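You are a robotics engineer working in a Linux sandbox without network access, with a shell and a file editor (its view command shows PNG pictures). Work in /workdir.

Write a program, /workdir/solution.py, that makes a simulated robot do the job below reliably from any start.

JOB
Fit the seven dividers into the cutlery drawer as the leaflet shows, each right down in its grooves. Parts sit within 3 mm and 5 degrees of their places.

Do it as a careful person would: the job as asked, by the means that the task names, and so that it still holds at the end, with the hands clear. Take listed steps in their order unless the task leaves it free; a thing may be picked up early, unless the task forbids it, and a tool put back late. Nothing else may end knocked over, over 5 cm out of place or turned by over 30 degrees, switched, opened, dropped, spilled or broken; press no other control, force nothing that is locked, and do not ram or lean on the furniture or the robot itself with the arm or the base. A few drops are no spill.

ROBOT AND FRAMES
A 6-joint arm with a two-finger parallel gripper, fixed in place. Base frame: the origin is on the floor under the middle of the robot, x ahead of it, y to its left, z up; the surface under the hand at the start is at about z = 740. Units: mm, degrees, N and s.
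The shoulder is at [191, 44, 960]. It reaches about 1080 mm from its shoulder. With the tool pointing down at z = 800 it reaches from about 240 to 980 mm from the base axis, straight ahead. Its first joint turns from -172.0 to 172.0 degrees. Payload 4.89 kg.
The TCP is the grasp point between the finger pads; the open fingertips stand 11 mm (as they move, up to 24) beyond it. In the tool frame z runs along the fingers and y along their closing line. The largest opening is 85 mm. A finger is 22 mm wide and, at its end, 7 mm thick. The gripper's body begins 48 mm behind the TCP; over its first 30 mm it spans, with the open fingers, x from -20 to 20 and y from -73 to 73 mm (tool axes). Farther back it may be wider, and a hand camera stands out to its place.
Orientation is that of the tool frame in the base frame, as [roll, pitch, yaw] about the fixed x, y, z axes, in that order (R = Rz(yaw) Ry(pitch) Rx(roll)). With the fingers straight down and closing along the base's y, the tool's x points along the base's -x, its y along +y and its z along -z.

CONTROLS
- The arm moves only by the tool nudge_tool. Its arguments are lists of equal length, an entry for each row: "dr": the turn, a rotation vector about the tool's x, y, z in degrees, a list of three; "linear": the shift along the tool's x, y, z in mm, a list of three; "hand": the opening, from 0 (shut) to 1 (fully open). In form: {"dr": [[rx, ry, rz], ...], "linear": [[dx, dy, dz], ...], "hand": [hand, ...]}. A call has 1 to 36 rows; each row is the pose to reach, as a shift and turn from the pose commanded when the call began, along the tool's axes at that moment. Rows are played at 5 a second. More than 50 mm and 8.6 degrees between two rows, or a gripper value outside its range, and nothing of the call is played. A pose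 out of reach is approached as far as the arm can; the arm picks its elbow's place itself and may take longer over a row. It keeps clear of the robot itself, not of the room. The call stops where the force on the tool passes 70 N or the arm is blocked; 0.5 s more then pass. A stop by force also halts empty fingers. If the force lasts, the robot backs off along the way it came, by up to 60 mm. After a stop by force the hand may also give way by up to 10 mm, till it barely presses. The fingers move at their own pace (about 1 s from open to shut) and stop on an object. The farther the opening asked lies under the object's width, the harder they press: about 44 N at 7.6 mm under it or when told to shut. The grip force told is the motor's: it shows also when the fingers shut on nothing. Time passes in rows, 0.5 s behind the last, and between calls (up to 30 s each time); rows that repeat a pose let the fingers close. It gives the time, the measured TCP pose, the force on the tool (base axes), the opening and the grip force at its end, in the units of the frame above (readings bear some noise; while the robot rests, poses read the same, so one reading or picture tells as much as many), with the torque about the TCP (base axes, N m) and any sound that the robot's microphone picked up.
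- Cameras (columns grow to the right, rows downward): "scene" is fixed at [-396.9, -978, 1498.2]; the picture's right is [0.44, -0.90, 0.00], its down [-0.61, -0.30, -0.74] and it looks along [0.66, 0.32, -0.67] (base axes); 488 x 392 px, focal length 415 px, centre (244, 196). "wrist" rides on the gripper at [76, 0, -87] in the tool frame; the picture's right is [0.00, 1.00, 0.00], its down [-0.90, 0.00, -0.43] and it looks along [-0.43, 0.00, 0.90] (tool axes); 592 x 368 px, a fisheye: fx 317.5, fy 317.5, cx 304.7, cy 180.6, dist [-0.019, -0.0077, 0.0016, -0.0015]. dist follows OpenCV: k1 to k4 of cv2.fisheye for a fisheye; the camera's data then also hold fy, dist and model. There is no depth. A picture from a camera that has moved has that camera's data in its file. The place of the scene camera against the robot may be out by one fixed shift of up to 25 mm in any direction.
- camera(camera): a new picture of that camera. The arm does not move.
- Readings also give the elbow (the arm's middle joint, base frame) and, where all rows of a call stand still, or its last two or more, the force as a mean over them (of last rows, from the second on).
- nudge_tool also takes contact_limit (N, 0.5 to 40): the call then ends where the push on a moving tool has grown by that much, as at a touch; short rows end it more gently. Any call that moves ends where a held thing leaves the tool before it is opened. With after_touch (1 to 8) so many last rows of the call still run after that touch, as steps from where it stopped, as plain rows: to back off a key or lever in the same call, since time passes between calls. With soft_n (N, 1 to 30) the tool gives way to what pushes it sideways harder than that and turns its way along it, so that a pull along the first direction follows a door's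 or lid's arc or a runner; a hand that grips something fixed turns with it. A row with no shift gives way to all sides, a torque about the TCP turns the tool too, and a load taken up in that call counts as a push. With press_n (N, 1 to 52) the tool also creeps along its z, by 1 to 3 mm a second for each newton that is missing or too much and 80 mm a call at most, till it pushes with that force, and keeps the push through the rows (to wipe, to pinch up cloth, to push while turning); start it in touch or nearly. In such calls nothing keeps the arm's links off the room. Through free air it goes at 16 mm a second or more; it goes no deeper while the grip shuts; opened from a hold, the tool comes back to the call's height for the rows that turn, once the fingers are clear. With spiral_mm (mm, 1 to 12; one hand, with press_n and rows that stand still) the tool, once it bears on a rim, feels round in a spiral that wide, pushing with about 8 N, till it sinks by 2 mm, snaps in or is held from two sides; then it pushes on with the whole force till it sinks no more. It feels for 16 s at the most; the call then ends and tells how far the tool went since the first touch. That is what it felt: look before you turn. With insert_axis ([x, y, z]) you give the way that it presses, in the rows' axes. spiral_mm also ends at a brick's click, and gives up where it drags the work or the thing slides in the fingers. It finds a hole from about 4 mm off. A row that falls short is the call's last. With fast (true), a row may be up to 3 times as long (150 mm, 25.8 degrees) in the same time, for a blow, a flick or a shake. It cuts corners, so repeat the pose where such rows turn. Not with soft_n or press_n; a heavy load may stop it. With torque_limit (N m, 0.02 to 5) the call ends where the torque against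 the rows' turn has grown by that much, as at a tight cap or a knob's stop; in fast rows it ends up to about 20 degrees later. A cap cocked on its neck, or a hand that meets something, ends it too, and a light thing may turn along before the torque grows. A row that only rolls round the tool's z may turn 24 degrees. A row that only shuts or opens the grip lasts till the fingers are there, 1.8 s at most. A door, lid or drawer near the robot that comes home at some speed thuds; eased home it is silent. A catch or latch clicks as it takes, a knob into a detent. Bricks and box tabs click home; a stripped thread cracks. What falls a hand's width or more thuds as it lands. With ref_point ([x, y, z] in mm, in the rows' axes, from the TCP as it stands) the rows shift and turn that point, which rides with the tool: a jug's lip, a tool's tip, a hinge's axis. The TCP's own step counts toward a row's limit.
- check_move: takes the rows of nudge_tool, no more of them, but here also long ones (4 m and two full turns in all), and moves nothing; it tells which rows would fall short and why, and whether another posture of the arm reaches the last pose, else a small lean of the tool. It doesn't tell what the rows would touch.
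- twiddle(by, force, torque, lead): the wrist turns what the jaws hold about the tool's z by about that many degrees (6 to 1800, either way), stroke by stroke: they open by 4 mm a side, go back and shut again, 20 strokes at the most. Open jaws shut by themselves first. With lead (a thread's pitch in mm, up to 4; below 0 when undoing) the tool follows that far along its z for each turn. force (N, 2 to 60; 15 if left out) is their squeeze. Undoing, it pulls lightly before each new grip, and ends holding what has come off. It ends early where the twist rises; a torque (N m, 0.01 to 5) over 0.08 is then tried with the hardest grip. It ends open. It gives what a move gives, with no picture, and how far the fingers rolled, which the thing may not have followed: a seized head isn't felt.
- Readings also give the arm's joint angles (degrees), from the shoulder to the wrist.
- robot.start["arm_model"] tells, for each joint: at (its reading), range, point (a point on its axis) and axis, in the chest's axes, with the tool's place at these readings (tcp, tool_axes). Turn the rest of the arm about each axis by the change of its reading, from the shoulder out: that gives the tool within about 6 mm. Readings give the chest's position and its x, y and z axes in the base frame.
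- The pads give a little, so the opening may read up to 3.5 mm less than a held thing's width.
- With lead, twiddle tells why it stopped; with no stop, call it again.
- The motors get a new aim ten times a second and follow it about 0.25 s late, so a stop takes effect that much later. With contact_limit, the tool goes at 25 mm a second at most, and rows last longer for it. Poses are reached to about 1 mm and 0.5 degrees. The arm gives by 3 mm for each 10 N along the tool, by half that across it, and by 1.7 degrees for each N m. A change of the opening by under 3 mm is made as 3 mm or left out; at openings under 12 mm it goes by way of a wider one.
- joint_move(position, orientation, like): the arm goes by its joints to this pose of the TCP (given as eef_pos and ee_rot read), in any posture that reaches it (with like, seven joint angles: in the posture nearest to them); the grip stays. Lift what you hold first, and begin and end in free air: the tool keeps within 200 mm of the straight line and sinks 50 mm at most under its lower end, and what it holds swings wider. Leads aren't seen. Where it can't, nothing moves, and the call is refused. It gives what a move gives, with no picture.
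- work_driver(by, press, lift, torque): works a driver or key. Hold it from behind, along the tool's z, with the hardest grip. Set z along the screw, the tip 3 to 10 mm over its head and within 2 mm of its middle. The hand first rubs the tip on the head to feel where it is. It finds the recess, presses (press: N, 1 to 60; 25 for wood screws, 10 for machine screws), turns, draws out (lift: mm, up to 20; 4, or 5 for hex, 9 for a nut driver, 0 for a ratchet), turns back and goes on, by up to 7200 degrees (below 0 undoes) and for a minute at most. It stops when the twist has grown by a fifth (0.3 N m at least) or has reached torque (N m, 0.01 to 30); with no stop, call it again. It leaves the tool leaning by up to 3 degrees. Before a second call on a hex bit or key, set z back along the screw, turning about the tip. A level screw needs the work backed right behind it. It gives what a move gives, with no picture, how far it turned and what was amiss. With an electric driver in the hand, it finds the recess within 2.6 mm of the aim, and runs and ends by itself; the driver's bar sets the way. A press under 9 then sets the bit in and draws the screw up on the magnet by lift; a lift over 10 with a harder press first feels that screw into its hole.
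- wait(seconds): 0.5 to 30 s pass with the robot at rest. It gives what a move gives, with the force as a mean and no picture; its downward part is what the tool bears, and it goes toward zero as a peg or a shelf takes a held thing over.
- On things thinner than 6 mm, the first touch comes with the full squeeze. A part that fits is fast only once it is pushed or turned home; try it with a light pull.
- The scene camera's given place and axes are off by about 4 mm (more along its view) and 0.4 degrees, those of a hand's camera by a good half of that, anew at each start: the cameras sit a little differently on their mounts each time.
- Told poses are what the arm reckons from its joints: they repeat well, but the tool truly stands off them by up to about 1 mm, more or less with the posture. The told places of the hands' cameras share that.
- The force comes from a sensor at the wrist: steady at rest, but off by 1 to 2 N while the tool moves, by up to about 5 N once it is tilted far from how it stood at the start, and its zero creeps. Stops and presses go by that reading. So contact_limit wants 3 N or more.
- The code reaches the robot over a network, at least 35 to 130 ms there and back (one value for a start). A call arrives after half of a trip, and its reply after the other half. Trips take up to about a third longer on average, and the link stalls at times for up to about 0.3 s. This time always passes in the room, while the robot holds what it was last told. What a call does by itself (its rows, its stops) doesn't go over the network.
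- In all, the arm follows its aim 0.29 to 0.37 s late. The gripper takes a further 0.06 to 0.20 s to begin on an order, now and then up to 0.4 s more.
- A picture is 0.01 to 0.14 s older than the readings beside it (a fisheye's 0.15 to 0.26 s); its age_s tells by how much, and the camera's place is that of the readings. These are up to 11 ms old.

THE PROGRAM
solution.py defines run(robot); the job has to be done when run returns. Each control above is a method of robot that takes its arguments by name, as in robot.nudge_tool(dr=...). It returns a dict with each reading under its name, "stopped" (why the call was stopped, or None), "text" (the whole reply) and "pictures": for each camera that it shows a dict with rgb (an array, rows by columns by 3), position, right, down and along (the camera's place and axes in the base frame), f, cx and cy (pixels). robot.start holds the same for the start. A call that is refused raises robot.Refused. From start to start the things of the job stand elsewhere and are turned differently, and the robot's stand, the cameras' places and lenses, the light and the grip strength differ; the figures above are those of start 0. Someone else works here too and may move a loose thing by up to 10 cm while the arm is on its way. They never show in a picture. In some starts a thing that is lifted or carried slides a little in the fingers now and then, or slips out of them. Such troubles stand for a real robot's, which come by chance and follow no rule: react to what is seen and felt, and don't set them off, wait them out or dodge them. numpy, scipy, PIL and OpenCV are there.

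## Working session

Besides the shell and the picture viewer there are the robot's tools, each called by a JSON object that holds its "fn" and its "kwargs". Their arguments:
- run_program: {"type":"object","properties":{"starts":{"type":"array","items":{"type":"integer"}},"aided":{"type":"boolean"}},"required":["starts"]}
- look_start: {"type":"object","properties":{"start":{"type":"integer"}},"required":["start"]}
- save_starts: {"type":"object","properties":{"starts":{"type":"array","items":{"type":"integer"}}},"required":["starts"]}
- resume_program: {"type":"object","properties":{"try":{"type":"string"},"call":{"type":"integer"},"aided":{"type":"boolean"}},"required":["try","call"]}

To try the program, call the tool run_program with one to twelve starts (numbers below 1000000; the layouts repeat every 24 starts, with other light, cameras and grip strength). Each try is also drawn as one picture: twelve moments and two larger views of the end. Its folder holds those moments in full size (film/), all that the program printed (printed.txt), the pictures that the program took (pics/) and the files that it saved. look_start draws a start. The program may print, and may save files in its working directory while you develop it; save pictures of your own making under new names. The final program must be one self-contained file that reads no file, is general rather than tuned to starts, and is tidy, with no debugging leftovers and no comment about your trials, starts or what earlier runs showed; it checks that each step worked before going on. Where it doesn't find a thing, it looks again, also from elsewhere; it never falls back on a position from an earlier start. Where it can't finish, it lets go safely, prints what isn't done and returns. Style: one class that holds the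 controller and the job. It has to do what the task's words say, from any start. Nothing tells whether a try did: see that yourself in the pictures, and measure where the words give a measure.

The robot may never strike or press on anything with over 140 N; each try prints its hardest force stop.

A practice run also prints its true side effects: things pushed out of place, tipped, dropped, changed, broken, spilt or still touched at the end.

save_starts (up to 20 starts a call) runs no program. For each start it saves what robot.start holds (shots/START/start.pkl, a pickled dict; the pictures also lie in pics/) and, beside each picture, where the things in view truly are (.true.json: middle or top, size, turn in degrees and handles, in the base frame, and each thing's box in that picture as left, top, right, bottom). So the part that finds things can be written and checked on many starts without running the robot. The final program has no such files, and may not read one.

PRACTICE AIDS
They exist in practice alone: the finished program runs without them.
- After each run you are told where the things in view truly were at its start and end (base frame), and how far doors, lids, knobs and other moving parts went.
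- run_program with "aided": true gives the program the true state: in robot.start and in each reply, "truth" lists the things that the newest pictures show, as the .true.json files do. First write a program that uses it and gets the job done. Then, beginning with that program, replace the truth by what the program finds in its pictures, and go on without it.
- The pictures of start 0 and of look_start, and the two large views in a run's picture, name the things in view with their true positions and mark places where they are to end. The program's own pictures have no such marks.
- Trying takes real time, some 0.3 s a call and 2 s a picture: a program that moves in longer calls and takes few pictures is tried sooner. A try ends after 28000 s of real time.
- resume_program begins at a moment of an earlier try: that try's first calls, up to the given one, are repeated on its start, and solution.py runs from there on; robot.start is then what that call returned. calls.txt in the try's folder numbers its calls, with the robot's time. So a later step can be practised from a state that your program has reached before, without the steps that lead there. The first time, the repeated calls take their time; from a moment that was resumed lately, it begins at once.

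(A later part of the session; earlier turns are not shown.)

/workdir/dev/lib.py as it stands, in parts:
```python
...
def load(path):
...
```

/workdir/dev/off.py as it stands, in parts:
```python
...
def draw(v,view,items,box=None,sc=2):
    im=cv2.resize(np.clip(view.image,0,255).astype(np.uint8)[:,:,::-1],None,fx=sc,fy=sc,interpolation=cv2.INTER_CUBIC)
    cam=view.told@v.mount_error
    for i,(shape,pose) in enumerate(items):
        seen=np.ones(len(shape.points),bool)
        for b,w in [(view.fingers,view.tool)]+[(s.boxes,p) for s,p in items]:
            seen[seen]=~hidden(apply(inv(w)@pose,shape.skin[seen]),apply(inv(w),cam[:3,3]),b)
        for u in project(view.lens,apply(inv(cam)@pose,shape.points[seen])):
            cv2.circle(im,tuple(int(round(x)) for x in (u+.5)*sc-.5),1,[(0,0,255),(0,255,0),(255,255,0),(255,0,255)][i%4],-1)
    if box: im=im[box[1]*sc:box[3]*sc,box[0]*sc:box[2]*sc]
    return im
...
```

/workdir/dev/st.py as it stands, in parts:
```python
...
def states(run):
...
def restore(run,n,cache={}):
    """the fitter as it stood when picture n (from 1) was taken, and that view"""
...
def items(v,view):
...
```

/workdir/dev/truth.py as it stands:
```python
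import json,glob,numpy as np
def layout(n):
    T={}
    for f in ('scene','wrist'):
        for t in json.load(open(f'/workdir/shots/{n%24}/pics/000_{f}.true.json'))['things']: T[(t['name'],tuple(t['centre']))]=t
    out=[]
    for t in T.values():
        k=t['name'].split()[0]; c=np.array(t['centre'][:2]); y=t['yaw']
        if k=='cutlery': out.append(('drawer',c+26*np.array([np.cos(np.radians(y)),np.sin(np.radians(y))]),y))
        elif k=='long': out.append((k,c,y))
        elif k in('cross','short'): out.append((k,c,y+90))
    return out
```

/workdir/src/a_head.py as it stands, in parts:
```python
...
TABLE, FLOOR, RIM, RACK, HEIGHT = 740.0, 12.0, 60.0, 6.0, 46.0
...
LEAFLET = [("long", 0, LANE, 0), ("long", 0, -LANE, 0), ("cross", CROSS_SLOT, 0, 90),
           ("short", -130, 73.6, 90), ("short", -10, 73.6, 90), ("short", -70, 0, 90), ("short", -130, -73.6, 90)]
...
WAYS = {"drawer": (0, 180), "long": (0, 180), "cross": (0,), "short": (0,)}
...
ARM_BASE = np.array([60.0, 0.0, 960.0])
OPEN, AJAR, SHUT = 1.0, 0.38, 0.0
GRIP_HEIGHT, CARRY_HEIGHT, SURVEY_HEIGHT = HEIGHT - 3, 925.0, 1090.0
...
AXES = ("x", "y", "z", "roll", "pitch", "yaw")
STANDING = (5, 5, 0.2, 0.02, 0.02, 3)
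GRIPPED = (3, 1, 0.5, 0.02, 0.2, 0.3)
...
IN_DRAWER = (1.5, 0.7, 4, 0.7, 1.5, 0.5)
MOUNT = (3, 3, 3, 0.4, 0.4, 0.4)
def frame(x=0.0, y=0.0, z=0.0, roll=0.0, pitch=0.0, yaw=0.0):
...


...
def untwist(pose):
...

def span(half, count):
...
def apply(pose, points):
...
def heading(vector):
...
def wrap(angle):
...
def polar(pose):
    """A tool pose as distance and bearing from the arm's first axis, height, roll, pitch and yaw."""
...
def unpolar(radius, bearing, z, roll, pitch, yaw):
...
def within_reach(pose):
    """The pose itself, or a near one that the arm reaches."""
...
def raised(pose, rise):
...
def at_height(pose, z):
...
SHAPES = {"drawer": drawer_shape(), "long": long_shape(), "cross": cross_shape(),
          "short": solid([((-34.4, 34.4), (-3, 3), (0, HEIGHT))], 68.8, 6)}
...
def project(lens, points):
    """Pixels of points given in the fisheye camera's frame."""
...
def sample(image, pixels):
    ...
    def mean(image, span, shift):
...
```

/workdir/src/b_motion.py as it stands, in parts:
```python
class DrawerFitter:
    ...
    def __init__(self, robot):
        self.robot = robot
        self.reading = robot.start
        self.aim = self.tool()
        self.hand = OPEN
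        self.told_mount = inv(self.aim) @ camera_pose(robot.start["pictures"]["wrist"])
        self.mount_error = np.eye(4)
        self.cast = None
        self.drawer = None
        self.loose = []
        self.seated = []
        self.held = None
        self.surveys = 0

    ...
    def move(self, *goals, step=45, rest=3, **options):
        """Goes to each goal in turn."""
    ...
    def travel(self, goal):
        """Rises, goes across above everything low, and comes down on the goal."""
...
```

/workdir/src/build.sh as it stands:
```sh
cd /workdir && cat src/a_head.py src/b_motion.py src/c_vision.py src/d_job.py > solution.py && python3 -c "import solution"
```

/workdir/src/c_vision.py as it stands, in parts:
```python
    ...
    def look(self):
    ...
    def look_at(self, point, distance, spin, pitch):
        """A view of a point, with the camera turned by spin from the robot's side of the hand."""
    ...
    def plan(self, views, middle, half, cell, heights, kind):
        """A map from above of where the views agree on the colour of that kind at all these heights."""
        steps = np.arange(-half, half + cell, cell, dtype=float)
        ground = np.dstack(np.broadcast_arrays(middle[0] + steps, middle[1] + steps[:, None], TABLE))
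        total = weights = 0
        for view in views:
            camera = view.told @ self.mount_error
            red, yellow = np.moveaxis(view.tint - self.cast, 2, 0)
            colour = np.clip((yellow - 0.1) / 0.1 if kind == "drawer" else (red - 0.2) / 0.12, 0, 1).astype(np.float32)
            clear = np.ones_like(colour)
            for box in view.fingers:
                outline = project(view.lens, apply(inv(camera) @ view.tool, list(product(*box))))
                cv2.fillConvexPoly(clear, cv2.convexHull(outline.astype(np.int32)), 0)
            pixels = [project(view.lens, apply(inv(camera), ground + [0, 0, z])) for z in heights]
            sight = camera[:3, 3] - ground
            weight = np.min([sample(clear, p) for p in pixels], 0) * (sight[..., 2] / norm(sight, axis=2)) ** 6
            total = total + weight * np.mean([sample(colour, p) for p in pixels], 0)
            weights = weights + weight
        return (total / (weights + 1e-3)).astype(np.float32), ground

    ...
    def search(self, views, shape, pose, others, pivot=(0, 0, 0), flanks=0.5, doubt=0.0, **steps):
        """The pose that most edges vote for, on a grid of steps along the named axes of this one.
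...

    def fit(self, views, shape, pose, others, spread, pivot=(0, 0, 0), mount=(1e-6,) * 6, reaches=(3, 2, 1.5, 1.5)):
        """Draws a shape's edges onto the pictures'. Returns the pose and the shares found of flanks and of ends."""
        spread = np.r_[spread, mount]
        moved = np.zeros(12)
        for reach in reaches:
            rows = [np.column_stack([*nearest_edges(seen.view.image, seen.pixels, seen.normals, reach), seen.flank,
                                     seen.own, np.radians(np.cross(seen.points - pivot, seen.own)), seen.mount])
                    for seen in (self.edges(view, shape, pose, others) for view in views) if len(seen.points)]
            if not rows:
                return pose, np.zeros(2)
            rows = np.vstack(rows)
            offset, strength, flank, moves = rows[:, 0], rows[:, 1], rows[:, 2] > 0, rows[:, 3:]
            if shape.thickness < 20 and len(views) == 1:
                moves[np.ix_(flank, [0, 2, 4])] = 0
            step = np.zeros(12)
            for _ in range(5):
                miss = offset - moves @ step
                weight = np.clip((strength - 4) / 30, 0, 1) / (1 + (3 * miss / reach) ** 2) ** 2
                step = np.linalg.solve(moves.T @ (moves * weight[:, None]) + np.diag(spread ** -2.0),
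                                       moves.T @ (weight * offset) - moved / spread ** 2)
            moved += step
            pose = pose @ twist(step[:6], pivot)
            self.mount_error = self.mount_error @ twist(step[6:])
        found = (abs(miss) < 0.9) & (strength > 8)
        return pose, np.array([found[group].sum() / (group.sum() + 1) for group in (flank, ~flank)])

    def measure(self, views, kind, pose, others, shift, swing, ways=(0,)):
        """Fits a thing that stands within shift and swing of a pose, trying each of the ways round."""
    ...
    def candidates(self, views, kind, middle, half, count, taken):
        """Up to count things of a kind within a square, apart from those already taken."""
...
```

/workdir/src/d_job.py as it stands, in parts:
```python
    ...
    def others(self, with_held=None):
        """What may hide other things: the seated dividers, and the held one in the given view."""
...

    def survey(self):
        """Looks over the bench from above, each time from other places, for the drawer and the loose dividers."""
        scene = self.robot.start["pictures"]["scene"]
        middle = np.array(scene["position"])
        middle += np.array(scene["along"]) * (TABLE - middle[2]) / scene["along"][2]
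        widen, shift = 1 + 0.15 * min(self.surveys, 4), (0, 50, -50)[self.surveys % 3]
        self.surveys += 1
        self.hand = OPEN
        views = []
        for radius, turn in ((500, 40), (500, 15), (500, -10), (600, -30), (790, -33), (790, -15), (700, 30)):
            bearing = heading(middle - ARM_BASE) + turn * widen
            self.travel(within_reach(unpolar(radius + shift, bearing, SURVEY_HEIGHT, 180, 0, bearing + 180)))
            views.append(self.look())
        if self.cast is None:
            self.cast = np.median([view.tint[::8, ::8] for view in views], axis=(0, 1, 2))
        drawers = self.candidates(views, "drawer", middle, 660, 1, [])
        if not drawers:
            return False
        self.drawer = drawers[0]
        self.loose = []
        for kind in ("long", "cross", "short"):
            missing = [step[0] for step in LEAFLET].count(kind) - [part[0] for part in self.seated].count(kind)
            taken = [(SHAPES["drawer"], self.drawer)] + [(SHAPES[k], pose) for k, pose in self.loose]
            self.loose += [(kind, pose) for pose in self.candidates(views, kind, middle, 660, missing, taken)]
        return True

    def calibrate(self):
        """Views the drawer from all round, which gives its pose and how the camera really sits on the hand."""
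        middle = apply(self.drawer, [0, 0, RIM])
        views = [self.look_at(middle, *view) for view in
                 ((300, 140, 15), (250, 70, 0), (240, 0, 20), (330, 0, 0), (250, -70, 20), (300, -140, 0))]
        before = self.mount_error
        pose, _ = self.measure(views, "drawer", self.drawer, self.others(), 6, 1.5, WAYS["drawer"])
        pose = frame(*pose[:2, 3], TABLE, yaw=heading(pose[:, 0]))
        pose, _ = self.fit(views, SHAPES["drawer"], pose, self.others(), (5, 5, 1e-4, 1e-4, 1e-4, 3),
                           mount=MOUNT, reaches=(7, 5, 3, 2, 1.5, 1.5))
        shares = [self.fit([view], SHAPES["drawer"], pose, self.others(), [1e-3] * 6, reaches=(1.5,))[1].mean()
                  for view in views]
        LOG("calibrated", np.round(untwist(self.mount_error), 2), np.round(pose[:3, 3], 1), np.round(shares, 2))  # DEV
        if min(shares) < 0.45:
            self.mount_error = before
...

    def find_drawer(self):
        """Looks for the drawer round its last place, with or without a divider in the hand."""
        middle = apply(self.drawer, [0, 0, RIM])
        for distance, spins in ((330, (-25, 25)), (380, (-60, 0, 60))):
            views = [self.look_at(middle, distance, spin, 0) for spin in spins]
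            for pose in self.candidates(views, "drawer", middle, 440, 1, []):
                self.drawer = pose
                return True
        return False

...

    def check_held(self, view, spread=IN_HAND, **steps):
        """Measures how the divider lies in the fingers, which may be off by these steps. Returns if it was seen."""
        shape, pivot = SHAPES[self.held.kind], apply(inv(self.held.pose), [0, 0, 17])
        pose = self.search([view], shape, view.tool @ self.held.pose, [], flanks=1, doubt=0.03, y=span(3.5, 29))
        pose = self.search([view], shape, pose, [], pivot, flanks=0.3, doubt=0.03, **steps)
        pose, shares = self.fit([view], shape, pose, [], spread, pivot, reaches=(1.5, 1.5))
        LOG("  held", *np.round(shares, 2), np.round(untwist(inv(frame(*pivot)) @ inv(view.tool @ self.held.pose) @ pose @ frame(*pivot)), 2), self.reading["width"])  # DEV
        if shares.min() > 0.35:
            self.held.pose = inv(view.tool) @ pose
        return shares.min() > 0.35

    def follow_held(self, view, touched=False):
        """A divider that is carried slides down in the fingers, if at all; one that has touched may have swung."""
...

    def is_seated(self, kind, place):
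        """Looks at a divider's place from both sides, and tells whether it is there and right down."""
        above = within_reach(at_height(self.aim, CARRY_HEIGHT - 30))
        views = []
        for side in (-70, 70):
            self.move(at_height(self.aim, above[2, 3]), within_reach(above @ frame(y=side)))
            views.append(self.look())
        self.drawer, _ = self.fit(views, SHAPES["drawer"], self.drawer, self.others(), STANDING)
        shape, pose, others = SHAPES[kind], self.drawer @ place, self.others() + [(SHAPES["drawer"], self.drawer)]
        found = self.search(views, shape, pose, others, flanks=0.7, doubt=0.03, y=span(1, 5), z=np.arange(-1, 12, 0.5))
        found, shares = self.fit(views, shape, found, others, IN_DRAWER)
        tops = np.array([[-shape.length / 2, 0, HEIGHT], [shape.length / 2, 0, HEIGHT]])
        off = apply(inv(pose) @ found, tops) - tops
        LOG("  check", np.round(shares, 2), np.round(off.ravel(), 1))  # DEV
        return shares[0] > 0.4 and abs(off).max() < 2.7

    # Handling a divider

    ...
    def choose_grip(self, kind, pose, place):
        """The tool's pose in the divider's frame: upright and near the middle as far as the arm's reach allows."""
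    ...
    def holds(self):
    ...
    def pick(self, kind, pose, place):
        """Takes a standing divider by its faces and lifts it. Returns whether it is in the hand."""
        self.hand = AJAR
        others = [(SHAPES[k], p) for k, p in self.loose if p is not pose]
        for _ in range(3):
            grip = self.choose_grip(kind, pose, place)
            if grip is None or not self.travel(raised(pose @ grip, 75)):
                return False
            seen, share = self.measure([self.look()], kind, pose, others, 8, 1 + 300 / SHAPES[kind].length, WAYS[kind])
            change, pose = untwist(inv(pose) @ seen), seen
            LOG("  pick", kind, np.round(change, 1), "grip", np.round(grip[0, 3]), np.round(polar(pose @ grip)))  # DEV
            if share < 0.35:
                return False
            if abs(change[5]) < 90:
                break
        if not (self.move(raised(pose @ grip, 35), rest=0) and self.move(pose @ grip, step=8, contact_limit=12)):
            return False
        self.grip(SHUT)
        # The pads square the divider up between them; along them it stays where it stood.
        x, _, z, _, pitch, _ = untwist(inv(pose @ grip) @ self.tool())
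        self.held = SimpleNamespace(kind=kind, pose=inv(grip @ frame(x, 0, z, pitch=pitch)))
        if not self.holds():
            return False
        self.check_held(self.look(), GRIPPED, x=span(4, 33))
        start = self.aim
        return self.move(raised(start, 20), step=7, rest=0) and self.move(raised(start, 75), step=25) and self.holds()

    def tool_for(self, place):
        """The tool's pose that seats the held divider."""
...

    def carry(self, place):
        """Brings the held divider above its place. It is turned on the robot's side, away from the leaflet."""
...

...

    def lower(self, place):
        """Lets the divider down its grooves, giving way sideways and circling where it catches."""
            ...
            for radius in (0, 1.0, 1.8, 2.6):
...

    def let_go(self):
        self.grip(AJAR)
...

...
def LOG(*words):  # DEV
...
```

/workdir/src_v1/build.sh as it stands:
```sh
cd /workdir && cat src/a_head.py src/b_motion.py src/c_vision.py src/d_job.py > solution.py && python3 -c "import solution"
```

```bash
cd /workdir/dev && cat > t11.py <<'E'
from st import *
import sys
for run in sys.argv[1:]:
    n=int(run.split('start')[1])
    v,_=restore(run,13)
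    views=[restore(run,k)[1] for k in range(8,14)]
    tr=[t for t in layout(n) if t[0]=='drawer'][0]
    o=run[-2:]+' '
    t0=time.time()
    for way in (0,180):
        v.mount_error=np.eye(4)
        pose=frame(*v.drawer[:2,3],TABLE,yaw=heading(v.drawer[:,0])+way)
        sh=SHAPES['drawer']
        pose=v.search(views,sh,pose,[],x=span(9,13),y=span(6,9),yaw=span(1.5,7))
        for rep in range(2):
            pose,s=v.fit(views,sh,pose,[],(5,5,1e-4,1e-4,1e-4,3),mount=MOUNT,reaches=(7,5,3,2,1.5,1.5) if rep==0 else (3,2,1.5))
            shares=[v.fit([w],sh,pose,[],[1e-3]*6,reaches=(1.5,))[1].mean() for w in views]
            if rep==0: s0=np.mean(shares)
        ok=abs(wrap(heading(pose[:,0])-tr[2]))<90
        o+=' | %s %.2f %.2f min %.2f'%('OK ' if ok else 'bad',s0,np.mean(shares),min(shares))
        if ok: o+=str(np.round(untwist(v.mount_error),1))+str(np.round(pose[:2,3]-tr[1],1))
    print(o,round(time.time()-t0,1))
E
python3 t11.py 017_start{28..35} 018_start{36..40}
```

```text
28  | OK  0.91 0.91 min 0.85[ 1.7  0.3  1.9 -0.1  0.1 -0.4][-0.3  1.5] | bad 0.72 0.72 min 0.66 2.5
29  | OK  0.89 0.89 min 0.85[ 0.2 -0.8 -1.3  0.1  0.   0.1][ 0.8 -1.1] | bad 0.74 0.74 min 0.70 2.4
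30  | OK  0.92 0.92 min 0.89[ 1.7  0.7  1.8 -0.   0.2 -0.1][-0.3  1.2] | bad 0.73 0.73 min 0.66 2.5
31  | OK  0.91 0.91 min 0.87[ 2.9 -0.2  1.3 -0.  -0.   0.1][-1.2 -0.4] | bad 0.73 0.73 min 0.69 2.3
32  | OK  0.87 0.88 min 0.84[ 1.3 -0.2 -2.3 -0.   0.3  0.2][-0.9  1.7] | bad 0.70 0.70 min 0.67 2.5
33  | OK  0.91 0.91 min 0.85[ 0.6  0.8 -0.6 -0.1  0.1 -0.1][0.3 0.5] | bad 0.73 0.73 min 0.68 2.3
34  | OK  0.92 0.92 min 0.90[ 1.3  0.9  2.   0.  -0.   0.1][-0.3  0.9] | bad 0.70 0.70 min 0.59 2.5
35  | OK  0.90 0.90 min 0.88[-0.1  0.6 -2.1 -0.1  0.2 -0.1][0.4 1. ] | bad 0.73 0.73 min 0.68 2.4
36  | OK  0.87 0.87 min 0.84[ 2.2  1.7  6.3  0.1  0.1 -0.1][-1.1  0.2] | bad 0.70 0.70 min 0.67 2.3
37  | OK  0.89 0.89 min 0.86[ 1.5  2.8 -0.4 -0.1  0.3 -0.5][-0.3 -0.1] | bad 0.72 0.71 min 0.69 2.4
38  | OK  0.87 0.87 min 0.84[-0.1 -1.8 -2.1 -0.2  0.1 -0.3][0.  0.2] | bad 0.67 0.67 min 0.63 2.3
39  | OK  0.76 0.76 min 0.63[ 0.8  2.6 -0.9 -0.1 -0.   0. ][0.6 0.2] | bad 0.61 0.61 min 0.51 2.6
40  | OK  0.91 0.90 min 0.88[-1.8  0.4 -3.2  0.1  0.1  0.2][-0.7  0.7] | bad 0.71 0.71 min 0.66 2.5
```

```bash
cd /workdir/dev && cat > t12.py <<'E'
from st import *
run='018_start39'
v,_=restore(run,14)
views=[restore(run,k)[1] for k in range(8,14)]
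sh=SHAPES['drawer']
print([round(v.fit([w],sh,v.drawer,[],[1e-3]*6,reaches=(1.5,))[1].mean(),2) for w in views])
ims=[draw(v,w,[(sh,v.drawer)],sc=1) for w in views]
cv2.imwrite('/tmp/a.png',np.vstack([np.hstack(ims[i:i+2]) for i in (0,2,4)]))
E
python3 t12.py
```

```text
[np.float64(0.67), np.float64(0.82), np.float64(0.83), np.float64(0.83), np.float64(0.81), np.float64(0.62)]
```

View /tmp/a.png

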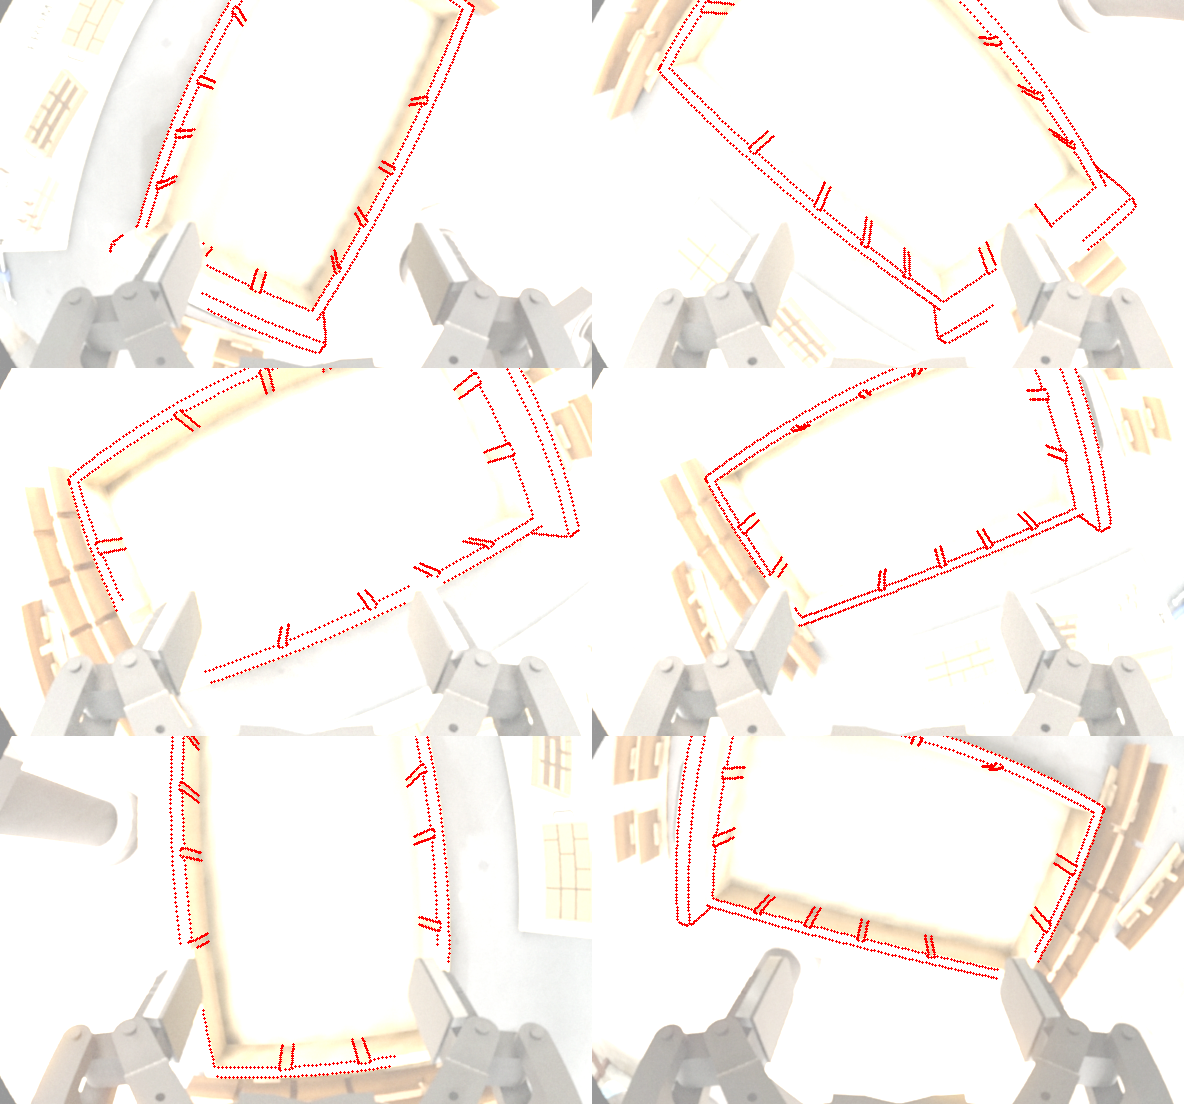

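```bash
cd /workdir/dev && cat held.py t9.py; tail -45 ../runs/019_start24/solution.py; sed -i 's/im=cv2.resize(np.clip(view.image,0,255).astype(np.uint8)\[:,:,::-1\]/im=cv2.resize(view.lens["rgb"][:,:,::-1].copy()/' off.py; grep -n "im=cv2" off.py
```

```text
from st import *
def true_held(s):
    tool=frame(*s['reading']['eef_pos'],*s['reading']['ee_rot'])
    T=[t for t in s['truth'] if 'divider' in t['name'] and 'rack' not in t['name']]
    if not T: return None,None,tool
    t=min(T,key=lambda t:norm(np.array(t['centre'])-apply(tool@s['held'].pose,[0,0,23])))
    return apply(inv(tool),t['centre']),t['tilt'],tool
if __name__=='__main__':
  for d in sorted(glob.glob('/workdir/runs/%s_*'%sys.argv[1])):
    run=d.split('/')[-1]; S,F=states(run); o=run; last=None
    for n,s in enumerate(S,1):
        if s['held'] is None: last=None; continue
        tr,tilt,tool=true_held(s)
        est=S[n]['held'] if n<len(S) and S[n]['held'] else s['held']
        c=apply(est.pose,[0,0,23])
        if last is None: o+='\n  %d %s'%(n,s['held'].kind[0])
        last=1
        o+=' | %.0f,%.0f,%d ~ %.0f,%.0f,%.0f'%(tr[0],tr[2],tilt,c[0],c[2],np.degrees(np.arcsin((tool@est.pose)[2,0])))
    print(o)
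from t8 import *
def later(v,view,pose,flanks,doubt,xs):
    shape=SHAPES[v.held.kind]; pivot=apply(inv(inv(view.tool)@pose),[0,0,17])
    pose=v.search([view],shape,pose,[],pivot,flanks=1,y=span(1,11))
    slid=v.search([view],shape,pose,[],pivot,flanks=flanks,doubt=doubt,z=np.arange(-20,2.1,1/3),x=xs,pitch=span(.8,5))
    return v.fit([view],shape,slid,[],(.3,.5,.5,.02,.4,.3),pivot,reaches=(1.5,1.5))
C=[c for c in cases('017') if not (c[0][-2:]=='28' and c[1]>23 or c[0][-2:]=='29' and c[1] in(19,20,40,41) or c[0][-2:]=='33' and c[1]>18)]
for kv in (6,9):
  solution.KV=kv
  for c in C: c[3].votes=edge_votes(c[3].image)
  for flanks,doubt,xs in ((.3,.03,span(.6,5)),):
    bad=[];E=[];SH=[]
    for run,n,v,view,ref,d,tilt in C:
      for up in (0,3,8):
        p,sh=later(v,view,view.tool@ref@frame(z=up),flanks,doubt,xs)
        e=apply(inv(view.tool)@p,[0,0,23])-apply(ref,[0,0,23]); true=d[2] if d[2]>2 else 0
        E.append(e[2]-true); SH.append(sh[1])
        if abs(e[2]-true)>3.2: bad.append('%s:%d%s/%d:%.1f'%(run[-2:],n,v.held.kind[0],up,e[2]-true))
    print(kv,flanks,doubt,np.size(xs),'sd',np.std(np.clip(E,-2,2)).round(2),'share',np.percentile(SH,[1,5,50]),len(bad),bad[:12])
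def DUMP(self, reply):  # DEV
    import pickle, copy  # DEV
    self.count = getattr(self, "count", 0) + 1  # DEV
    LOG("  pic", self.count)  # DEV
    state = {k: copy.deepcopy(v) for k, v in vars(self).items() if k not in ("robot", "reading")}  # DEV
    state["reading"] = {k: v for k, v in self.reading.items() if k != "pictures"}  # DEV
    state["truth"] = reply.get("truth")  # DEV
    with open("states.pkl", "ab") as file:  # DEV
        pickle.dump(state, file)  # DEV


def run(robot):
    f = DrawerFitter(robot)
    f.survey(); f.calibrate()
    import pickle
    for kind, pose in sorted(f.loose, key=lambda kp: kp[0] != "short"):
        place = {"long": frame(0, LANE, FLOOR), "cross": frame(70, 0, FLOOR, yaw=90), "short": frame(-70, 0, FLOOR, yaw=90)}[kind]
        for rep in range(3):
            f.hand = AJAR
            grip = f.choose_grip(kind, pose, place)
            f.travel(raised(pose @ grip, 75))
            pose, share = f.measure([f.look()], kind, pose, [], 8, 1 + 300 / SHAPES[kind].length)
            f.move(raised(pose @ grip, 35), rest=0); f.move(pose @ grip, step=8, contact_limit=12)
            f.grip(SHUT)
            f.held = SimpleNamespace(kind=kind, pose=inv(grip))
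            f.check_held(f.look(), GRIPPED, x=span(4, 33))
            home, t0, out = f.aim, f.reading["clock"], []
            c0 = None
            for goal, step in [(raised(home, 20), 7), (raised(home, 75), 25)] + [(frame(x=s) @ raised(home, 100), 30) for s in (60, 0, 60, 0)] + [(raised(home, 40), 25)]:
                ok = f.move(goal, step=step)
                truth = robot.camera(camera="wrist")["truth"]
                near = [t for t in truth if kind in t["name"]]
                t = min(near, key=lambda t: norm(np.array(t["centre"]) - apply(f.tool() @ f.held.pose, [0, 0, 23]))) if near else None
                if t is None: continue
                c = apply(inv(f.tool() @ f.held.pose), t["centre"]) - [0, 0, 23]
                if c0 is None: c0 = np.zeros(3)
                if not f.holds():
                    out.append("LOST at %.1f s, z+%.0f -> %s tilt %s" % (f.reading["clock"] - t0, f.tool()[2, 3] - home[2, 3], t["centre"], t["tilt"])); break
                if norm(c - c0) > 2.4:
                    out.append("%.1fs %s t%d" % (f.reading["clock"] - t0, np.round(c - c0).astype(int), t["tilt"])); c0 = c
            print(kind[0], "; ".join(out), end=" | ")
            if not f.holds():
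                f.held = None; f.grip(AJAR); break
            f.move(raised(home, 3), step=3, contact_limit=6)
            f.let_go()
14:    im=cv2.resize(view.lens["rgb"][:,:,::-1].copy(),None,fx=sc,fy=sc,interpolation=cv2.INTER_CUBIC)
```

```bash
cd /workdir && cp -r src src_v2 && python3 - <<'E'
import re
p='src/d_job.py'; s=open(p).read()
a=s.index('    def survey(self):'); b=s.index('    def find_drawer(self):')
s=s[:a]+'''    def survey(self):
        """Looks over the bench, each time from other places, for the drawer and the loose dividers."""
        scene = self.robot.start["pictures"]["scene"]
        middle = np.array(scene["position"])
        middle += np.array(scene["along"]) * (TABLE - middle[2]) / scene["along"][2]
        widen, shift = 1 + 0.15 * (self.surveys % 5), (0, 50, -50)[self.surveys % 3]
        self.surveys += 1
        self.hand = OPEN
        views = []
        for radius, turn in ((500, 40), (500, 15), (500, -10), (600, -30), (790, -33), (790, -15), (700, 30)):
            bearing = heading(middle - ARM_BASE) + turn * widen
            self.travel(within_reach(unpolar(radius + shift, bearing, SURVEY_HEIGHT, 180, 0, bearing + 180)))
            views.append(self.look())
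        if self.wood is None:
            self.cast = np.median([view.tint[::8, ::8] for view in views], axis=(0, 1, 2))
        self.loose = []
        drawers = self.candidates(views, "drawer", middle, 660, 1, [])
        if not drawers or self.wood is None and not self.calibrate(drawers[0]):
            return False
        if self.surveys > 1 and self.seated or self.drawer is None:
            self.drawer = drawers[0]
        for kind in ("long", "cross", "short"):
            missing = [step[0] for step in LEAFLET].count(kind) - [part[0] for part in self.seated].count(kind)
            taken = [(SHAPES["drawer"], self.drawer)] + [(SHAPES[k], pose) for k, pose in self.loose]
            self.loose += [(kind, pose) for pose in self.candidates(views, kind, middle, 660, missing, taken)]
        return True

    def calibrate(self, guess):
        """Views the drawer from all round, which gives its pose, its colour and how the camera sits on the hand."""
        views = [self.look_at(apply(guess, [0, 0, RIM]), *view) for view in
                 ((300, 140, 15), (250, 70, 0), (240, 0, 20), (330, 0, 0), (250, -70, 20), (300, -140, 0))]
        shape, fits = SHAPES["drawer"], []
        for way in WAYS["drawer"]:
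            self.mount_error = np.eye(4)
            pose = frame(*guess[:2, 3], TABLE, yaw=heading(guess[:, 0]) + way)
            pose = self.search(views, shape, pose, [], x=span(9, 13), y=span(6, 9), yaw=span(1.5, 7))
            pose, _ = self.fit(views, shape, pose, [], ON_TABLE, mount=MOUNT, reaches=(7, 5, 3, 2, 1.5, 1.5))
            shares = [self.fit([view], shape, pose, [], FIXED, reaches=(1.5,))[1].mean() for view in views]
            fits.append((shares, pose, self.mount_error))
        shares, pose, mount_error = max(fits, key=lambda fit: sum(fit[0]))
        LOG("calibrated", np.round(untwist(mount_error), 2), np.round(pose[:3, 3], 1), np.round(shares, 2))  # DEV
        self.mount_error = np.eye(4)
        if min(shares) < 0.45:
            return False
        self.drawer, self.mount_error = pose, mount_error
        floor = apply(pose, list(product(span(100, 9), span(40, 9), [FLOOR])))[None]
        self.wood = np.median([sample(view.tint, project(view.lens, apply(inv(view.told), floor)))[..., 0]
                               for view in views[2:4]])
        LOG("  wood", self.wood, self.cast)  # DEV
        return True

'''+s[b:]
open(p,'w').write(s)
p='src/c_vision.py'; s=open(p).read()
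s=s.replace('''            red, yellow = np.moveaxis(view.tint - self.cast, 2, 0)
            colour = np.clip((yellow - 0.1) / 0.1 if kind == "drawer" else (red - 0.2) / 0.12, 0, 1).astype(np.float32)
''','''            red, yellow = np.moveaxis(view.tint, 2, 0)
            colour = (yellow - self.cast[1] - 0.1) / 0.1 if kind == "drawer" else (red - self.wood - 0.1) / 0.07
            colour = np.clip(colour, 0, 1).astype(np.float32)
''').replace("mount=(1e-6,) * 6","mount=FIXED")
open(p,'w').write(s)
p='src/a_head.py'; s=open(p).read()
s=s.replace("STANDING = (5,","FIXED = (1e-6,) * 6\nON_TABLE = (5, 5, 1e-6, 1e-6, 1e-6, 3)\nSTANDING = (5,")
open(p,'w').write(s)
p='src/b_motion.py'; s=open(p).read()
s=s.replace("        self.cast = None\n","        self.cast = None\n        self.wood = None\n")
open(p,'w').write(s)
E
sh src/build.sh; cd dev; cat > t13.py <<'E'
# offline survey + calibration on stored pictures
from st import *
import sys
for run in sys.argv[1:]:
    n=int(run.split('start')[1])
    v,_=restore(run,7); v.wood=None; v.drawer=None; v.surveys=0; v.mount_error=np.eye(4)
    it=iter([restore(run,k)[1] for k in range(1,14)])
    v.look=lambda: next(it); v.travel=lambda *a: True
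    class R: start={'pictures':{'scene':json.load(open('/workdir/runs/%s/pics/000_scene.json'%run))}}
    v.robot=R
    sc=[]
    solution.LOG=lambda *a: sc.append(a[2]) if a[0]=='  candidate' else None
    t0=time.time(); ok=v.survey()
    T=layout(n); o='%s %s wood %.2f'%(run[-2:],ok,v.wood)
    for k,p in [('drawer',v.drawer)]+v.loose:
        t=min([t for t in T if t[0]==k],key=lambda t:norm(t[1]-p[:2,3]))
        per=360 if k in('drawer','long') else 180
        o+=' %s%.0f/%.0f'%(k[0],norm(t[1]-p[:2,3]),(heading(p[:,0])-t[2]+per/2)%per-per/2)
    print(o,len(v.loose),np.array(sc),round(time.time()-t0))
E
python3 t13.py 017_start{28..35} 018_start{36..40}
```

```text
28 True wood 0.15 d2/1 l1/-0 l1/-0 c0/0 s2/-0 s2/0 s2/-0 s1/-0 7 [0.88 0.8  0.77 0.82 0.88 0.8  0.59 0.51] 10
29 True wood 0.19 d1/0 l1/-0 l1/-0 c2/0 s1/-1 s1/-0 s1/-0 s1/-0 7 [0.84 0.62 0.6  0.67 0.82 0.67 0.66 0.66] 10
30 True wood 0.16 d1/-0 l1/-0 l1/-0 c1/0 s0/-0 s1/1 s0/-0 s0/-0 7 [0.85 0.82 0.76 0.82 0.93 0.88 0.84 0.77] 10
31 True wood 0.15 d1/0 l1/-0 l1/-0 c1/-0 s1/1 s1/0 s0/0 s1/1 7 [0.88 0.72 0.72 0.72 0.73 0.73 0.7  0.66] 10
32 True wood 0.19 d2/-0 l3/-0 l3/-0 c3/-0 s1/-0 s2/0 s2/1 s1/0 7 [0.73 0.71 0.65 0.75 0.79 0.78 0.76 0.66] 11
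33 True wood 0.16 d1/-0 l1/1 l1/1 c1/1 s1/1 s1/1 s1/1 s1/0 7 [0.84 0.85 0.83 0.79 0.82 0.81 0.78 0.76] 10
34 True wood 0.12 d1/-0 l1/-0 l1/-0 c1/-0 s2/1 s2/-0 s2/0 s1/0 7 [0.91 0.82 0.73 0.88 0.82 0.76 0.63 0.58] 10
35 True wood 0.13 d1/-0 l2/0 l2/0 c2/-0 s2/-0 s1/-0 s2/0 s2/0 7 [0.81 0.83 0.83 0.83 0.83 0.77 0.68 0.62] 10
36 True wood 0.13 d1/-1 l3/-0 l2/-0 c2/-1 s1/-0 s2/0 s1/1 s1/-0 7 [0.9  0.82 0.81 0.77 0.86 0.84 0.82 0.82] 10
37 True wood 0.13 d0/1 l1/0 l2/0 c3/1 s2/-2 s3/0 s2/-0 s3/-1 7 [0.89 0.8  0.75 0.84 0.77 0.72 0.68 0.65] 10
38 True wood 0.16 d0/0 l1/0 l2/0 c1/0 s4/0 s4/1 s3/-0 s3/0 7 [0.81 0.83 0.82 0.79 0.81 0.79 0.79 0.68] 10
39 True wood 0.20 d1/-0 l1/-0 l1/-0 c1/-1 s0/-2 s1/-1 s1/-1 s1/-1 7 [0.77 0.7  0.63 0.75 0.59 0.58 0.55 0.52] 10
40 True wood 0.21 d1/0 l1/-0 l1/-0 c1/-0 s1/-0 s1/-0 s1/-1 s1/-0 7 [0.84 0.75 0.73 0.86 0.84 0.84 0.84 0.72] 10
```

```bash
cd /workdir/dev && cat > t14.py <<'E'
# share statistics: drawer seen from above with a part held, right and displaced
from st import *
rng=np.random.default_rng(0)
good=[];bad=[]
sh=SHAPES['drawer']
def meas(v,view,start,shift):
    oth=v.others(view)
    s=v.search([view],sh,start,oth,x=span(1.4*shift,25),y=span(shift,21),yaw=span(shift/4,13))
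    return v.fit([view],sh,s,oth,STANDING)
for run in ['018_start%d'%k for k in (28,29,33,37,38,39,40)]:
    S,F=states(run)
    for n,s in enumerate(S,1):
        if s['held'] is None or s['reading']['eef_pos'][2]<840: continue
        v,view=restore(run,n); v.held=S[n]['held'] or v.held
        p,shs=meas(v,view,v.drawer,10); high=s['reading']['eef_pos'][2]>900
        good.append((high,*shs))
        if high:
            for d in ([60,0,0],[-60,0,0],[rng.uniform(20,100)*rng.choice([-1,1]),0,0],[0,rng.uniform(15,100)*rng.choice([-1,1]),0]):
                q,shs=meas(v,view,v.drawer@frame(*d),10)
                bad.append((*d[:2],*shs))
good=np.array(good);bad=np.array(bad)
for h in (0,1): print(h,np.percentile(good[good[:,0]==h][:,1:],[0,5,50],axis=0).T)
for k in range(4): print(k,np.percentile(bad[k::4,2:].min(1),[50,90,100]),np.percentile(bad[k::4,2:].mean(1),[50,90,100]))
E
python3 t14.py; grep -h "  check" ../runs/018_*/log.txt | awk '{print $2,$3}' | tr -d '[]' | sort -n | head -8
```

```text
0 [[0.69 0.81 0.94]
 [0.83 0.86 0.92]]
1 [[0.84 0.86 0.93]
 [0.75 0.86 0.96]]
0 [0.39 0.7  0.78] [0.55 0.78 0.81]
1 [0.39 0.64 0.76] [0.51 0.74 0.84]
2 [0.36 0.63 0.77] [0.54 0.7  0.8 ]
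3 [0.43 0.6  0.64] [0.56 0.72 0.77]
0.75 0.47
0.77 0.63
0.8 0.73
0.81 0.44
0.81 0.72
0.83 0.73
0.83 0.89
0.84 0.35
```

```bash
cd /workdir && python3 - <<'E'
p='src/d_job.py'; s=open(p).read()
def cut(a,b,new):
    global s
    i=s.index(a); j=s.index(b,i); s=s[:i]+new+s[j:]
cut('        if not drawers or self.wood is None','        for kind in ("long", "cross", "short"):','''        if not drawers or not self.calibrate(drawers[0]):
            return False
''')
cut('        shape, fits = SHAPES["drawer"], []','    def check_held(','''        shape, fits = SHAPES["drawer"], []
        for way in WAYS["drawer"]:
            self.mount_error = np.eye(4)
            pose = frame(*guess[:2, 3], TABLE, yaw=heading(guess[:, 0]) + way)
            others = [(SHAPES[kind], pose @ place) for kind, place in self.seated]
            pose = self.search(views, shape, pose, others, x=span(9, 13), y=span(6, 9), yaw=span(1.5, 7))
            pose, _ = self.fit(views, shape, pose, others, ON_TABLE, mount=MOUNT, reaches=(7, 5, 3, 2, 1.5, 1.5))
            shares = [self.fit([view], shape, pose, others, FIXED, reaches=(1.5,))[1].mean() for view in views]
            fits.append((shares, pose, self.mount_error))
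        shares, pose, mount_error = max(fits, key=lambda fit: sum(fit[0]))
        LOG("calibrated", np.round(untwist(mount_error), 2), np.round(pose[:3, 3], 1), np.round(shares, 2))  # DEV
        self.mount_error = np.eye(4)
        if min(shares) < 0.45:
            return False
        self.drawer, self.mount_error = pose, mount_error
        if self.wood is None:
            floor = apply(pose, list(product(span(100, 9), span(40, 9), [FLOOR])))[None]
            self.wood = np.median([sample(view.tint, project(view.lens, apply(inv(view.told), floor)))[..., 0]
                                   for view in views[2:4]])
        return True

    def check_drawer(self, view):
        """Measures the drawer anew. Returns whether it is still where it was."""
        pose, share = self.measure([view], "drawer", self.drawer, self.others(view), 6, 1.5)
        change = untwist(inv(self.drawer) @ pose)
        LOG("  drawer moved", np.round(change, 2))  # DEV
        if share < 0.6 or norm(change[:2]) > 4 or abs(change[5]) > 1:
            return False
        self.drawer = pose
        return True

''')
cut('    def is_seated(','    # Handling a divider','''    def inspect(self, kind, place, above):
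        """Looks at a place from both sides. Returns how far a divider there stands off, if one is seen."""
        views = []
        for side in (-70, 70):
            self.move(at_height(self.aim, above[2, 3]), within_reach(above @ frame(y=side)))
            views.append(self.look())
        self.drawer, _ = self.fit(views, SHAPES["drawer"], self.drawer, self.others(), STANDING)
        shape, pose, others = SHAPES[kind], self.drawer @ place, self.others() + [(SHAPES["drawer"], self.drawer)]
        found = self.search(views, shape, pose, others, flanks=0.7, doubt=0.03, y=span(1, 5), z=np.arange(-1, 42, 0.5))
        found, shares = self.fit(views, shape, found, others, IN_DRAWER)
        tops = np.array([[-shape.length / 2, 0, HEIGHT], [shape.length / 2, 0, HEIGHT]])
        off = apply(inv(pose) @ found, tops) - tops
        LOG("  check", np.round(shares, 2), np.round(off.ravel(), 1))  # DEV
        return abs(off).max() if shares[0] > 0.55 else None

''')
cut('        self.held = SimpleNamespace(kind=kind, pose=inv(grip @','        if not self.holds():','''        self.held = SimpleNamespace(kind=kind, pose=inv(grip @ frame(x, 0, z, pitch=pitch)), home=pose)
''')
cut('    def carry(self, place):','    def lower(self, place):','''    def carry(self, goal):
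        """Brings the held divider above a pose of the tool. It is turned on the robot's side, away from the leaflet."""
        start, goal = (polar(within_reach(at_height(pose, CARRY_HEIGHT))) for pose in (self.aim, goal))
        sweep = SHAPES[self.held.kind].length / 2 + abs(inv(self.held.pose)[0, 3])
        radius = max(430, polar(self.drawer)[0] + 120 - sweep)
        drawn_in = np.r_[min(start[0], radius), 0.6 * start[1] + 0.4 * goal[1], start[2:]]
        turned = np.r_[min(goal[0], radius), goal[1:]]
        return self.move(*[within_reach(unpolar(*stop)) for stop in (start, drawn_in, turned, goal)], step=35)

    def line_up(self, place, touched):
        """Comes down to just above the grooves, measuring divider and drawer in the same pictures."""
        view = self.look()
        if not (self.follow_held(view, touched) and self.check_drawer(view)):
            return False
        seat = self.tool_for(place)
        if not self.move(at_height(seat, self.aim[2, 3]), raised(seat, RIM - FLOOR + 8), step=20):
            return False
        view = self.look()
        return self.follow_held(view) and self.check_drawer(view)

''')
cut('    def let_go(self):','def run(robot):','''    def insert(self, place):
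        """Seats the held divider, lifting it clear to begin anew where it catches."""
        if not self.carry(self.tool_for(place)):
            return False
        above = self.aim
        for attempt in range(3):
            if self.line_up(place, attempt > 0) and self.lower(place):
                return True
            LOG("INSERT FAILED")  # DEV
            if not self.holds():
                break
            self.move(at_height(self.aim, above[2, 3]), above, step=8)
        return False

    def put_back(self):
        """Stands the held divider where it came from."""
        LOG("PUT BACK")  # DEV
        home = self.held.home @ inv(self.held.pose)
        if self.carry(home) and self.move(at_height(home, self.aim[2, 3]), raised(home, 20), step=20):
            self.move(raised(home, -8), step=4, contact_limit=5)

    def let_go(self):
        self.grip(AJAR)
        self.held = None
        self.move(raised(self.aim, 35), step=12, rest=0)

    def settle(self, kind, place):
        """Checks that a divider is right down at its place, and presses on it if it stands high."""
        grip = self.choose_grip(kind, self.drawer @ place, place) if self.aim[2, 3] > CARRY_HEIGHT - 30 else None
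        tool = self.aim if grip is None else self.drawer @ place @ grip
        above = within_reach(at_height(tool, CARRY_HEIGHT - 30))
        for _ in range(3):
            off = self.inspect(kind, place, above)
            if off is None or off < 2.7:
                return off is not None
            LOG("PRESS")  # DEV
        return False

    def fit_divider(self, kind, place):
        """Fetches a divider and seats it. Wherever a step fails, it looks round and begins anew."""
        for _ in range(6):
            pose = min((pose for k, pose in self.loose if k == kind), key=lambda pose: polar(pose)[0], default=None)
            picked = pose is not None and self.pick(kind, pose, place)
            if not picked:  # DEV
                LOG("PICK FAILED")  # DEV
            if not (picked and self.insert(place)) and self.holds():
                self.put_back()
            self.let_go()
            if picked and self.settle(kind, place):
                self.loose = [part for part in self.loose if part[1] is not pose]
                self.seated.append((kind, place))
                return True
            LOG("AGAIN")  # DEV
            self.survey()
        return False

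    def run(self):
        if not any(self.survey() for _ in range(4)):
            print("Not done: the drawer was not found.")
            return
        for kind, x, y, turn in LEAFLET:
            LOG("=====", kind, x, y, self.reading["clock"])  # DEV
            if not self.fit_divider(kind, frame(x, y, FLOOR, yaw=turn)):
                print("Not done:", kind)
                break
        self.hand = OPEN
        self.look_at(apply(self.drawer, [0, 0, RIM]), 300, 0, 15)


''')
open(p,'w').write(s)
E
sh src/build.sh; grep -n "def " src/d_job.py
```

```text
3:    def others(self, with_held=None):
8:    def survey(self):
33:    def calibrate(self, guess):
58:    def check_drawer(self, view):
68:    def check_held(self, view, spread=IN_HAND, **steps):
79:    def follow_held(self, view, touched=False):
85:    def inspect(self, kind, place, above):
102:    def places(self, kind, place):
106:    def choose_grip(self, kind, pose, place):
120:    def holds(self):
123:    def pick(self, kind, pose, place):
150:    def tool_for(self, place):
156:    def carry(self, goal):
165:    def line_up(self, place, touched):
176:    def lower(self, place):
204:    def insert(self, place):
218:    def put_back(self):
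225:    def let_go(self):
230:    def settle(self, kind, place):
242:    def fit_divider(self, kind, place):
260:    def run(self):
273:def run(robot):
277:def LOG(*words):  # DEV
282:def DUMP(self, reply):  # DEV
```

```bash
cd /workdir && python3 - <<'E'
p='src/d_job.py'; s=open(p).read()
def cut(a,b,new):
    global s
    i=s.index(a); j=s.index(b,i); s=s[:i]+new+s[j:]
cut('    def inspect(','        self.drawer, _ = self.fit(views, SHAPES["drawer"], self.drawer, self.others(), STANDING)','''    def inspect(self, views, kind, place):
        """How far the top of the divider at a place stands off where it belongs, if one is seen there."""
''')
cut('    def settle(','    def run(self):','''    def settle(self, kind, place):
        """Looks from both sides whether a divider is right down at its place, and presses on it if it stands high."""
        grip = self.choose_grip(kind, self.drawer @ place, place)
        for _ in range(0 if grip is None else 3):
            self.hand, views = AJAR, []
            for side in (-70, 70):
                self.travel(within_reach(raised(self.drawer @ place @ grip, 100) @ frame(y=side)), clear=False)
                views.append(self.look())
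            off = self.inspect(views, kind, place)
            if off is None or off < 2.7:
                return off is not None
            LOG("PRESS")  # DEV
            self.hand = SHUT
            if self.move(raised(self.drawer @ place @ grip, 75)):
                self.move(raised(self.drawer @ place @ grip, 20), step=4, contact_limit=15)
        return False

    def fetch(self, kind, place):
        """Takes the nearest divider of that kind in hand."""
        pose = min((pose for k, pose in self.loose if k == kind), key=lambda pose: polar(pose)[0], default=None)
        self.loose = [part for part in self.loose if part[1] is not pose]
        return pose is not None and self.pick(kind, pose, place)

    def fit_divider(self, kind, place):
        """Fetches a divider and seats it. Wherever a step fails, it looks round and begins anew."""
        for _ in range(6):
            inserted = self.fetch(kind, place) and self.insert(place)
            if not inserted:  # DEV
                LOG("FAILED", self.held is not None, self.holds())  # DEV
            if self.holds() and not inserted:
                self.put_back()
            self.let_go()
            if inserted and self.settle(kind, place) or self.survey() and self.settle(kind, place):
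                self.seated.append((kind, place))
                return True
        return False

''')
s=s.replace("for k, p in self.loose if p is not pose]","for k, p in self.loose]").replace(", clear=False","")
open(p,'w').write(s)
E
sh src/build.sh; cd dev; cat > t15.py <<'E'
# inspect(): seated places against empty ones
from st import *
P=[(k,frame(x,y,FLOOR,yaw=t)) for k,x,y,t in LEAFLET]
res={}
for run in ['018_start%d'%k for k in (28,29,33,37,38,39,40)]:
    S,F=states(run)
    for n in range(15,len(S)):
        a,b=S[n-1],S[n]
        if S[n-2]['held'] is not None and a['held'] is None and b['held'] is None:
            i=len(a['seated']); v,w1=restore(run,n); _,w2=restore(run,n+1)
            for j in range(i,7):
                if j>i and (P[j][0]!=P[i][0]): continue
                out=[]; solution.LOG=lambda *a: out.append(a) if a[0]=='  check' else None
                seated=v.seated; v.seated=seated+([P[i]] if j>i else [])
                r=v.inspect([w1,w2],*P[j]); v.seated=seated
                res.setdefault((j>i,P[j][0]),[]).append((*out[0][1],abs(out[0][2]).max()))
for k,r in res.items(): print(k,len(r),np.percentile(r,[0,10,50,90,100],axis=0).T.round(2).tolist())
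E
python3 t15.py
```

```text
(False, 'long') 14 [[0.77, 0.8, 0.88, 0.92, 0.93], [0.57, 0.61, 0.72, 0.81, 0.82], [0.5, 0.7, 0.95, 1.81, 2.3]]
(True, 'long') 7 [[0.15, 0.2, 0.27, 0.35, 0.43], [0.05, 0.06, 0.08, 0.17, 0.28], [2.0, 2.6, 3.1, 11.52, 23.4]]
(False, 'cross') 7 [[0.81, 0.82, 0.87, 0.91, 0.92], [0.0, 0.22, 0.44, 0.79, 0.89], [0.4, 0.64, 1.0, 1.22, 1.4]]
(False, 'short') 28 [[0.75, 0.86, 0.92, 0.95, 0.97], [0.24, 0.27, 0.65, 0.89, 0.94], [0.2, 0.37, 0.9, 1.2, 1.2]]
(True, 'short') 42 [[0.0, 0.0, 0.16, 0.58, 0.71], [0.0, 0.0, 0.54, 0.84, 0.92], [0.0, 0.0, 1.25, 31.47, 37.5]]
```

```bash
cd /workdir/dev && cat >> t15.py <<'E'
r=np.array(res[(True,'short')]+res[(True,'long')]); print(r[r[:,0]>.35].round(2))
E
python3 t15.py | tail -14
```

```text
(False, 'cross') 7 [[0.81, 0.82, 0.87, 0.91, 0.92], [0.0, 0.22, 0.44, 0.79, 0.89], [0.4, 0.64, 1.0, 1.22, 1.4]]
(False, 'short') 28 [[0.75, 0.86, 0.92, 0.95, 0.97], [0.24, 0.27, 0.65, 0.89, 0.94], [0.2, 0.37, 0.9, 1.2, 1.2]]
(True, 'short') 42 [[0.0, 0.0, 0.16, 0.58, 0.71], [0.0, 0.0, 0.54, 0.84, 0.92], [0.0, 0.0, 1.25, 31.47, 37.5]]
[[ 0.38  0.81  3.7 ]
 [ 0.51  0.92  0.6 ]
 [ 0.53  0.92  0.5 ]
 [ 0.58  0.73 12.1 ]
 [ 0.41  0.56 37.5 ]
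 [ 0.55  0.67 12.3 ]
 [ 0.7   0.45 12.6 ]
 [ 0.71  0.67 11.6 ]
 [ 0.64  0.67 12.2 ]
 [ 0.64  0.83 12.5 ]
 [ 0.43  0.28 23.4 ]]
```

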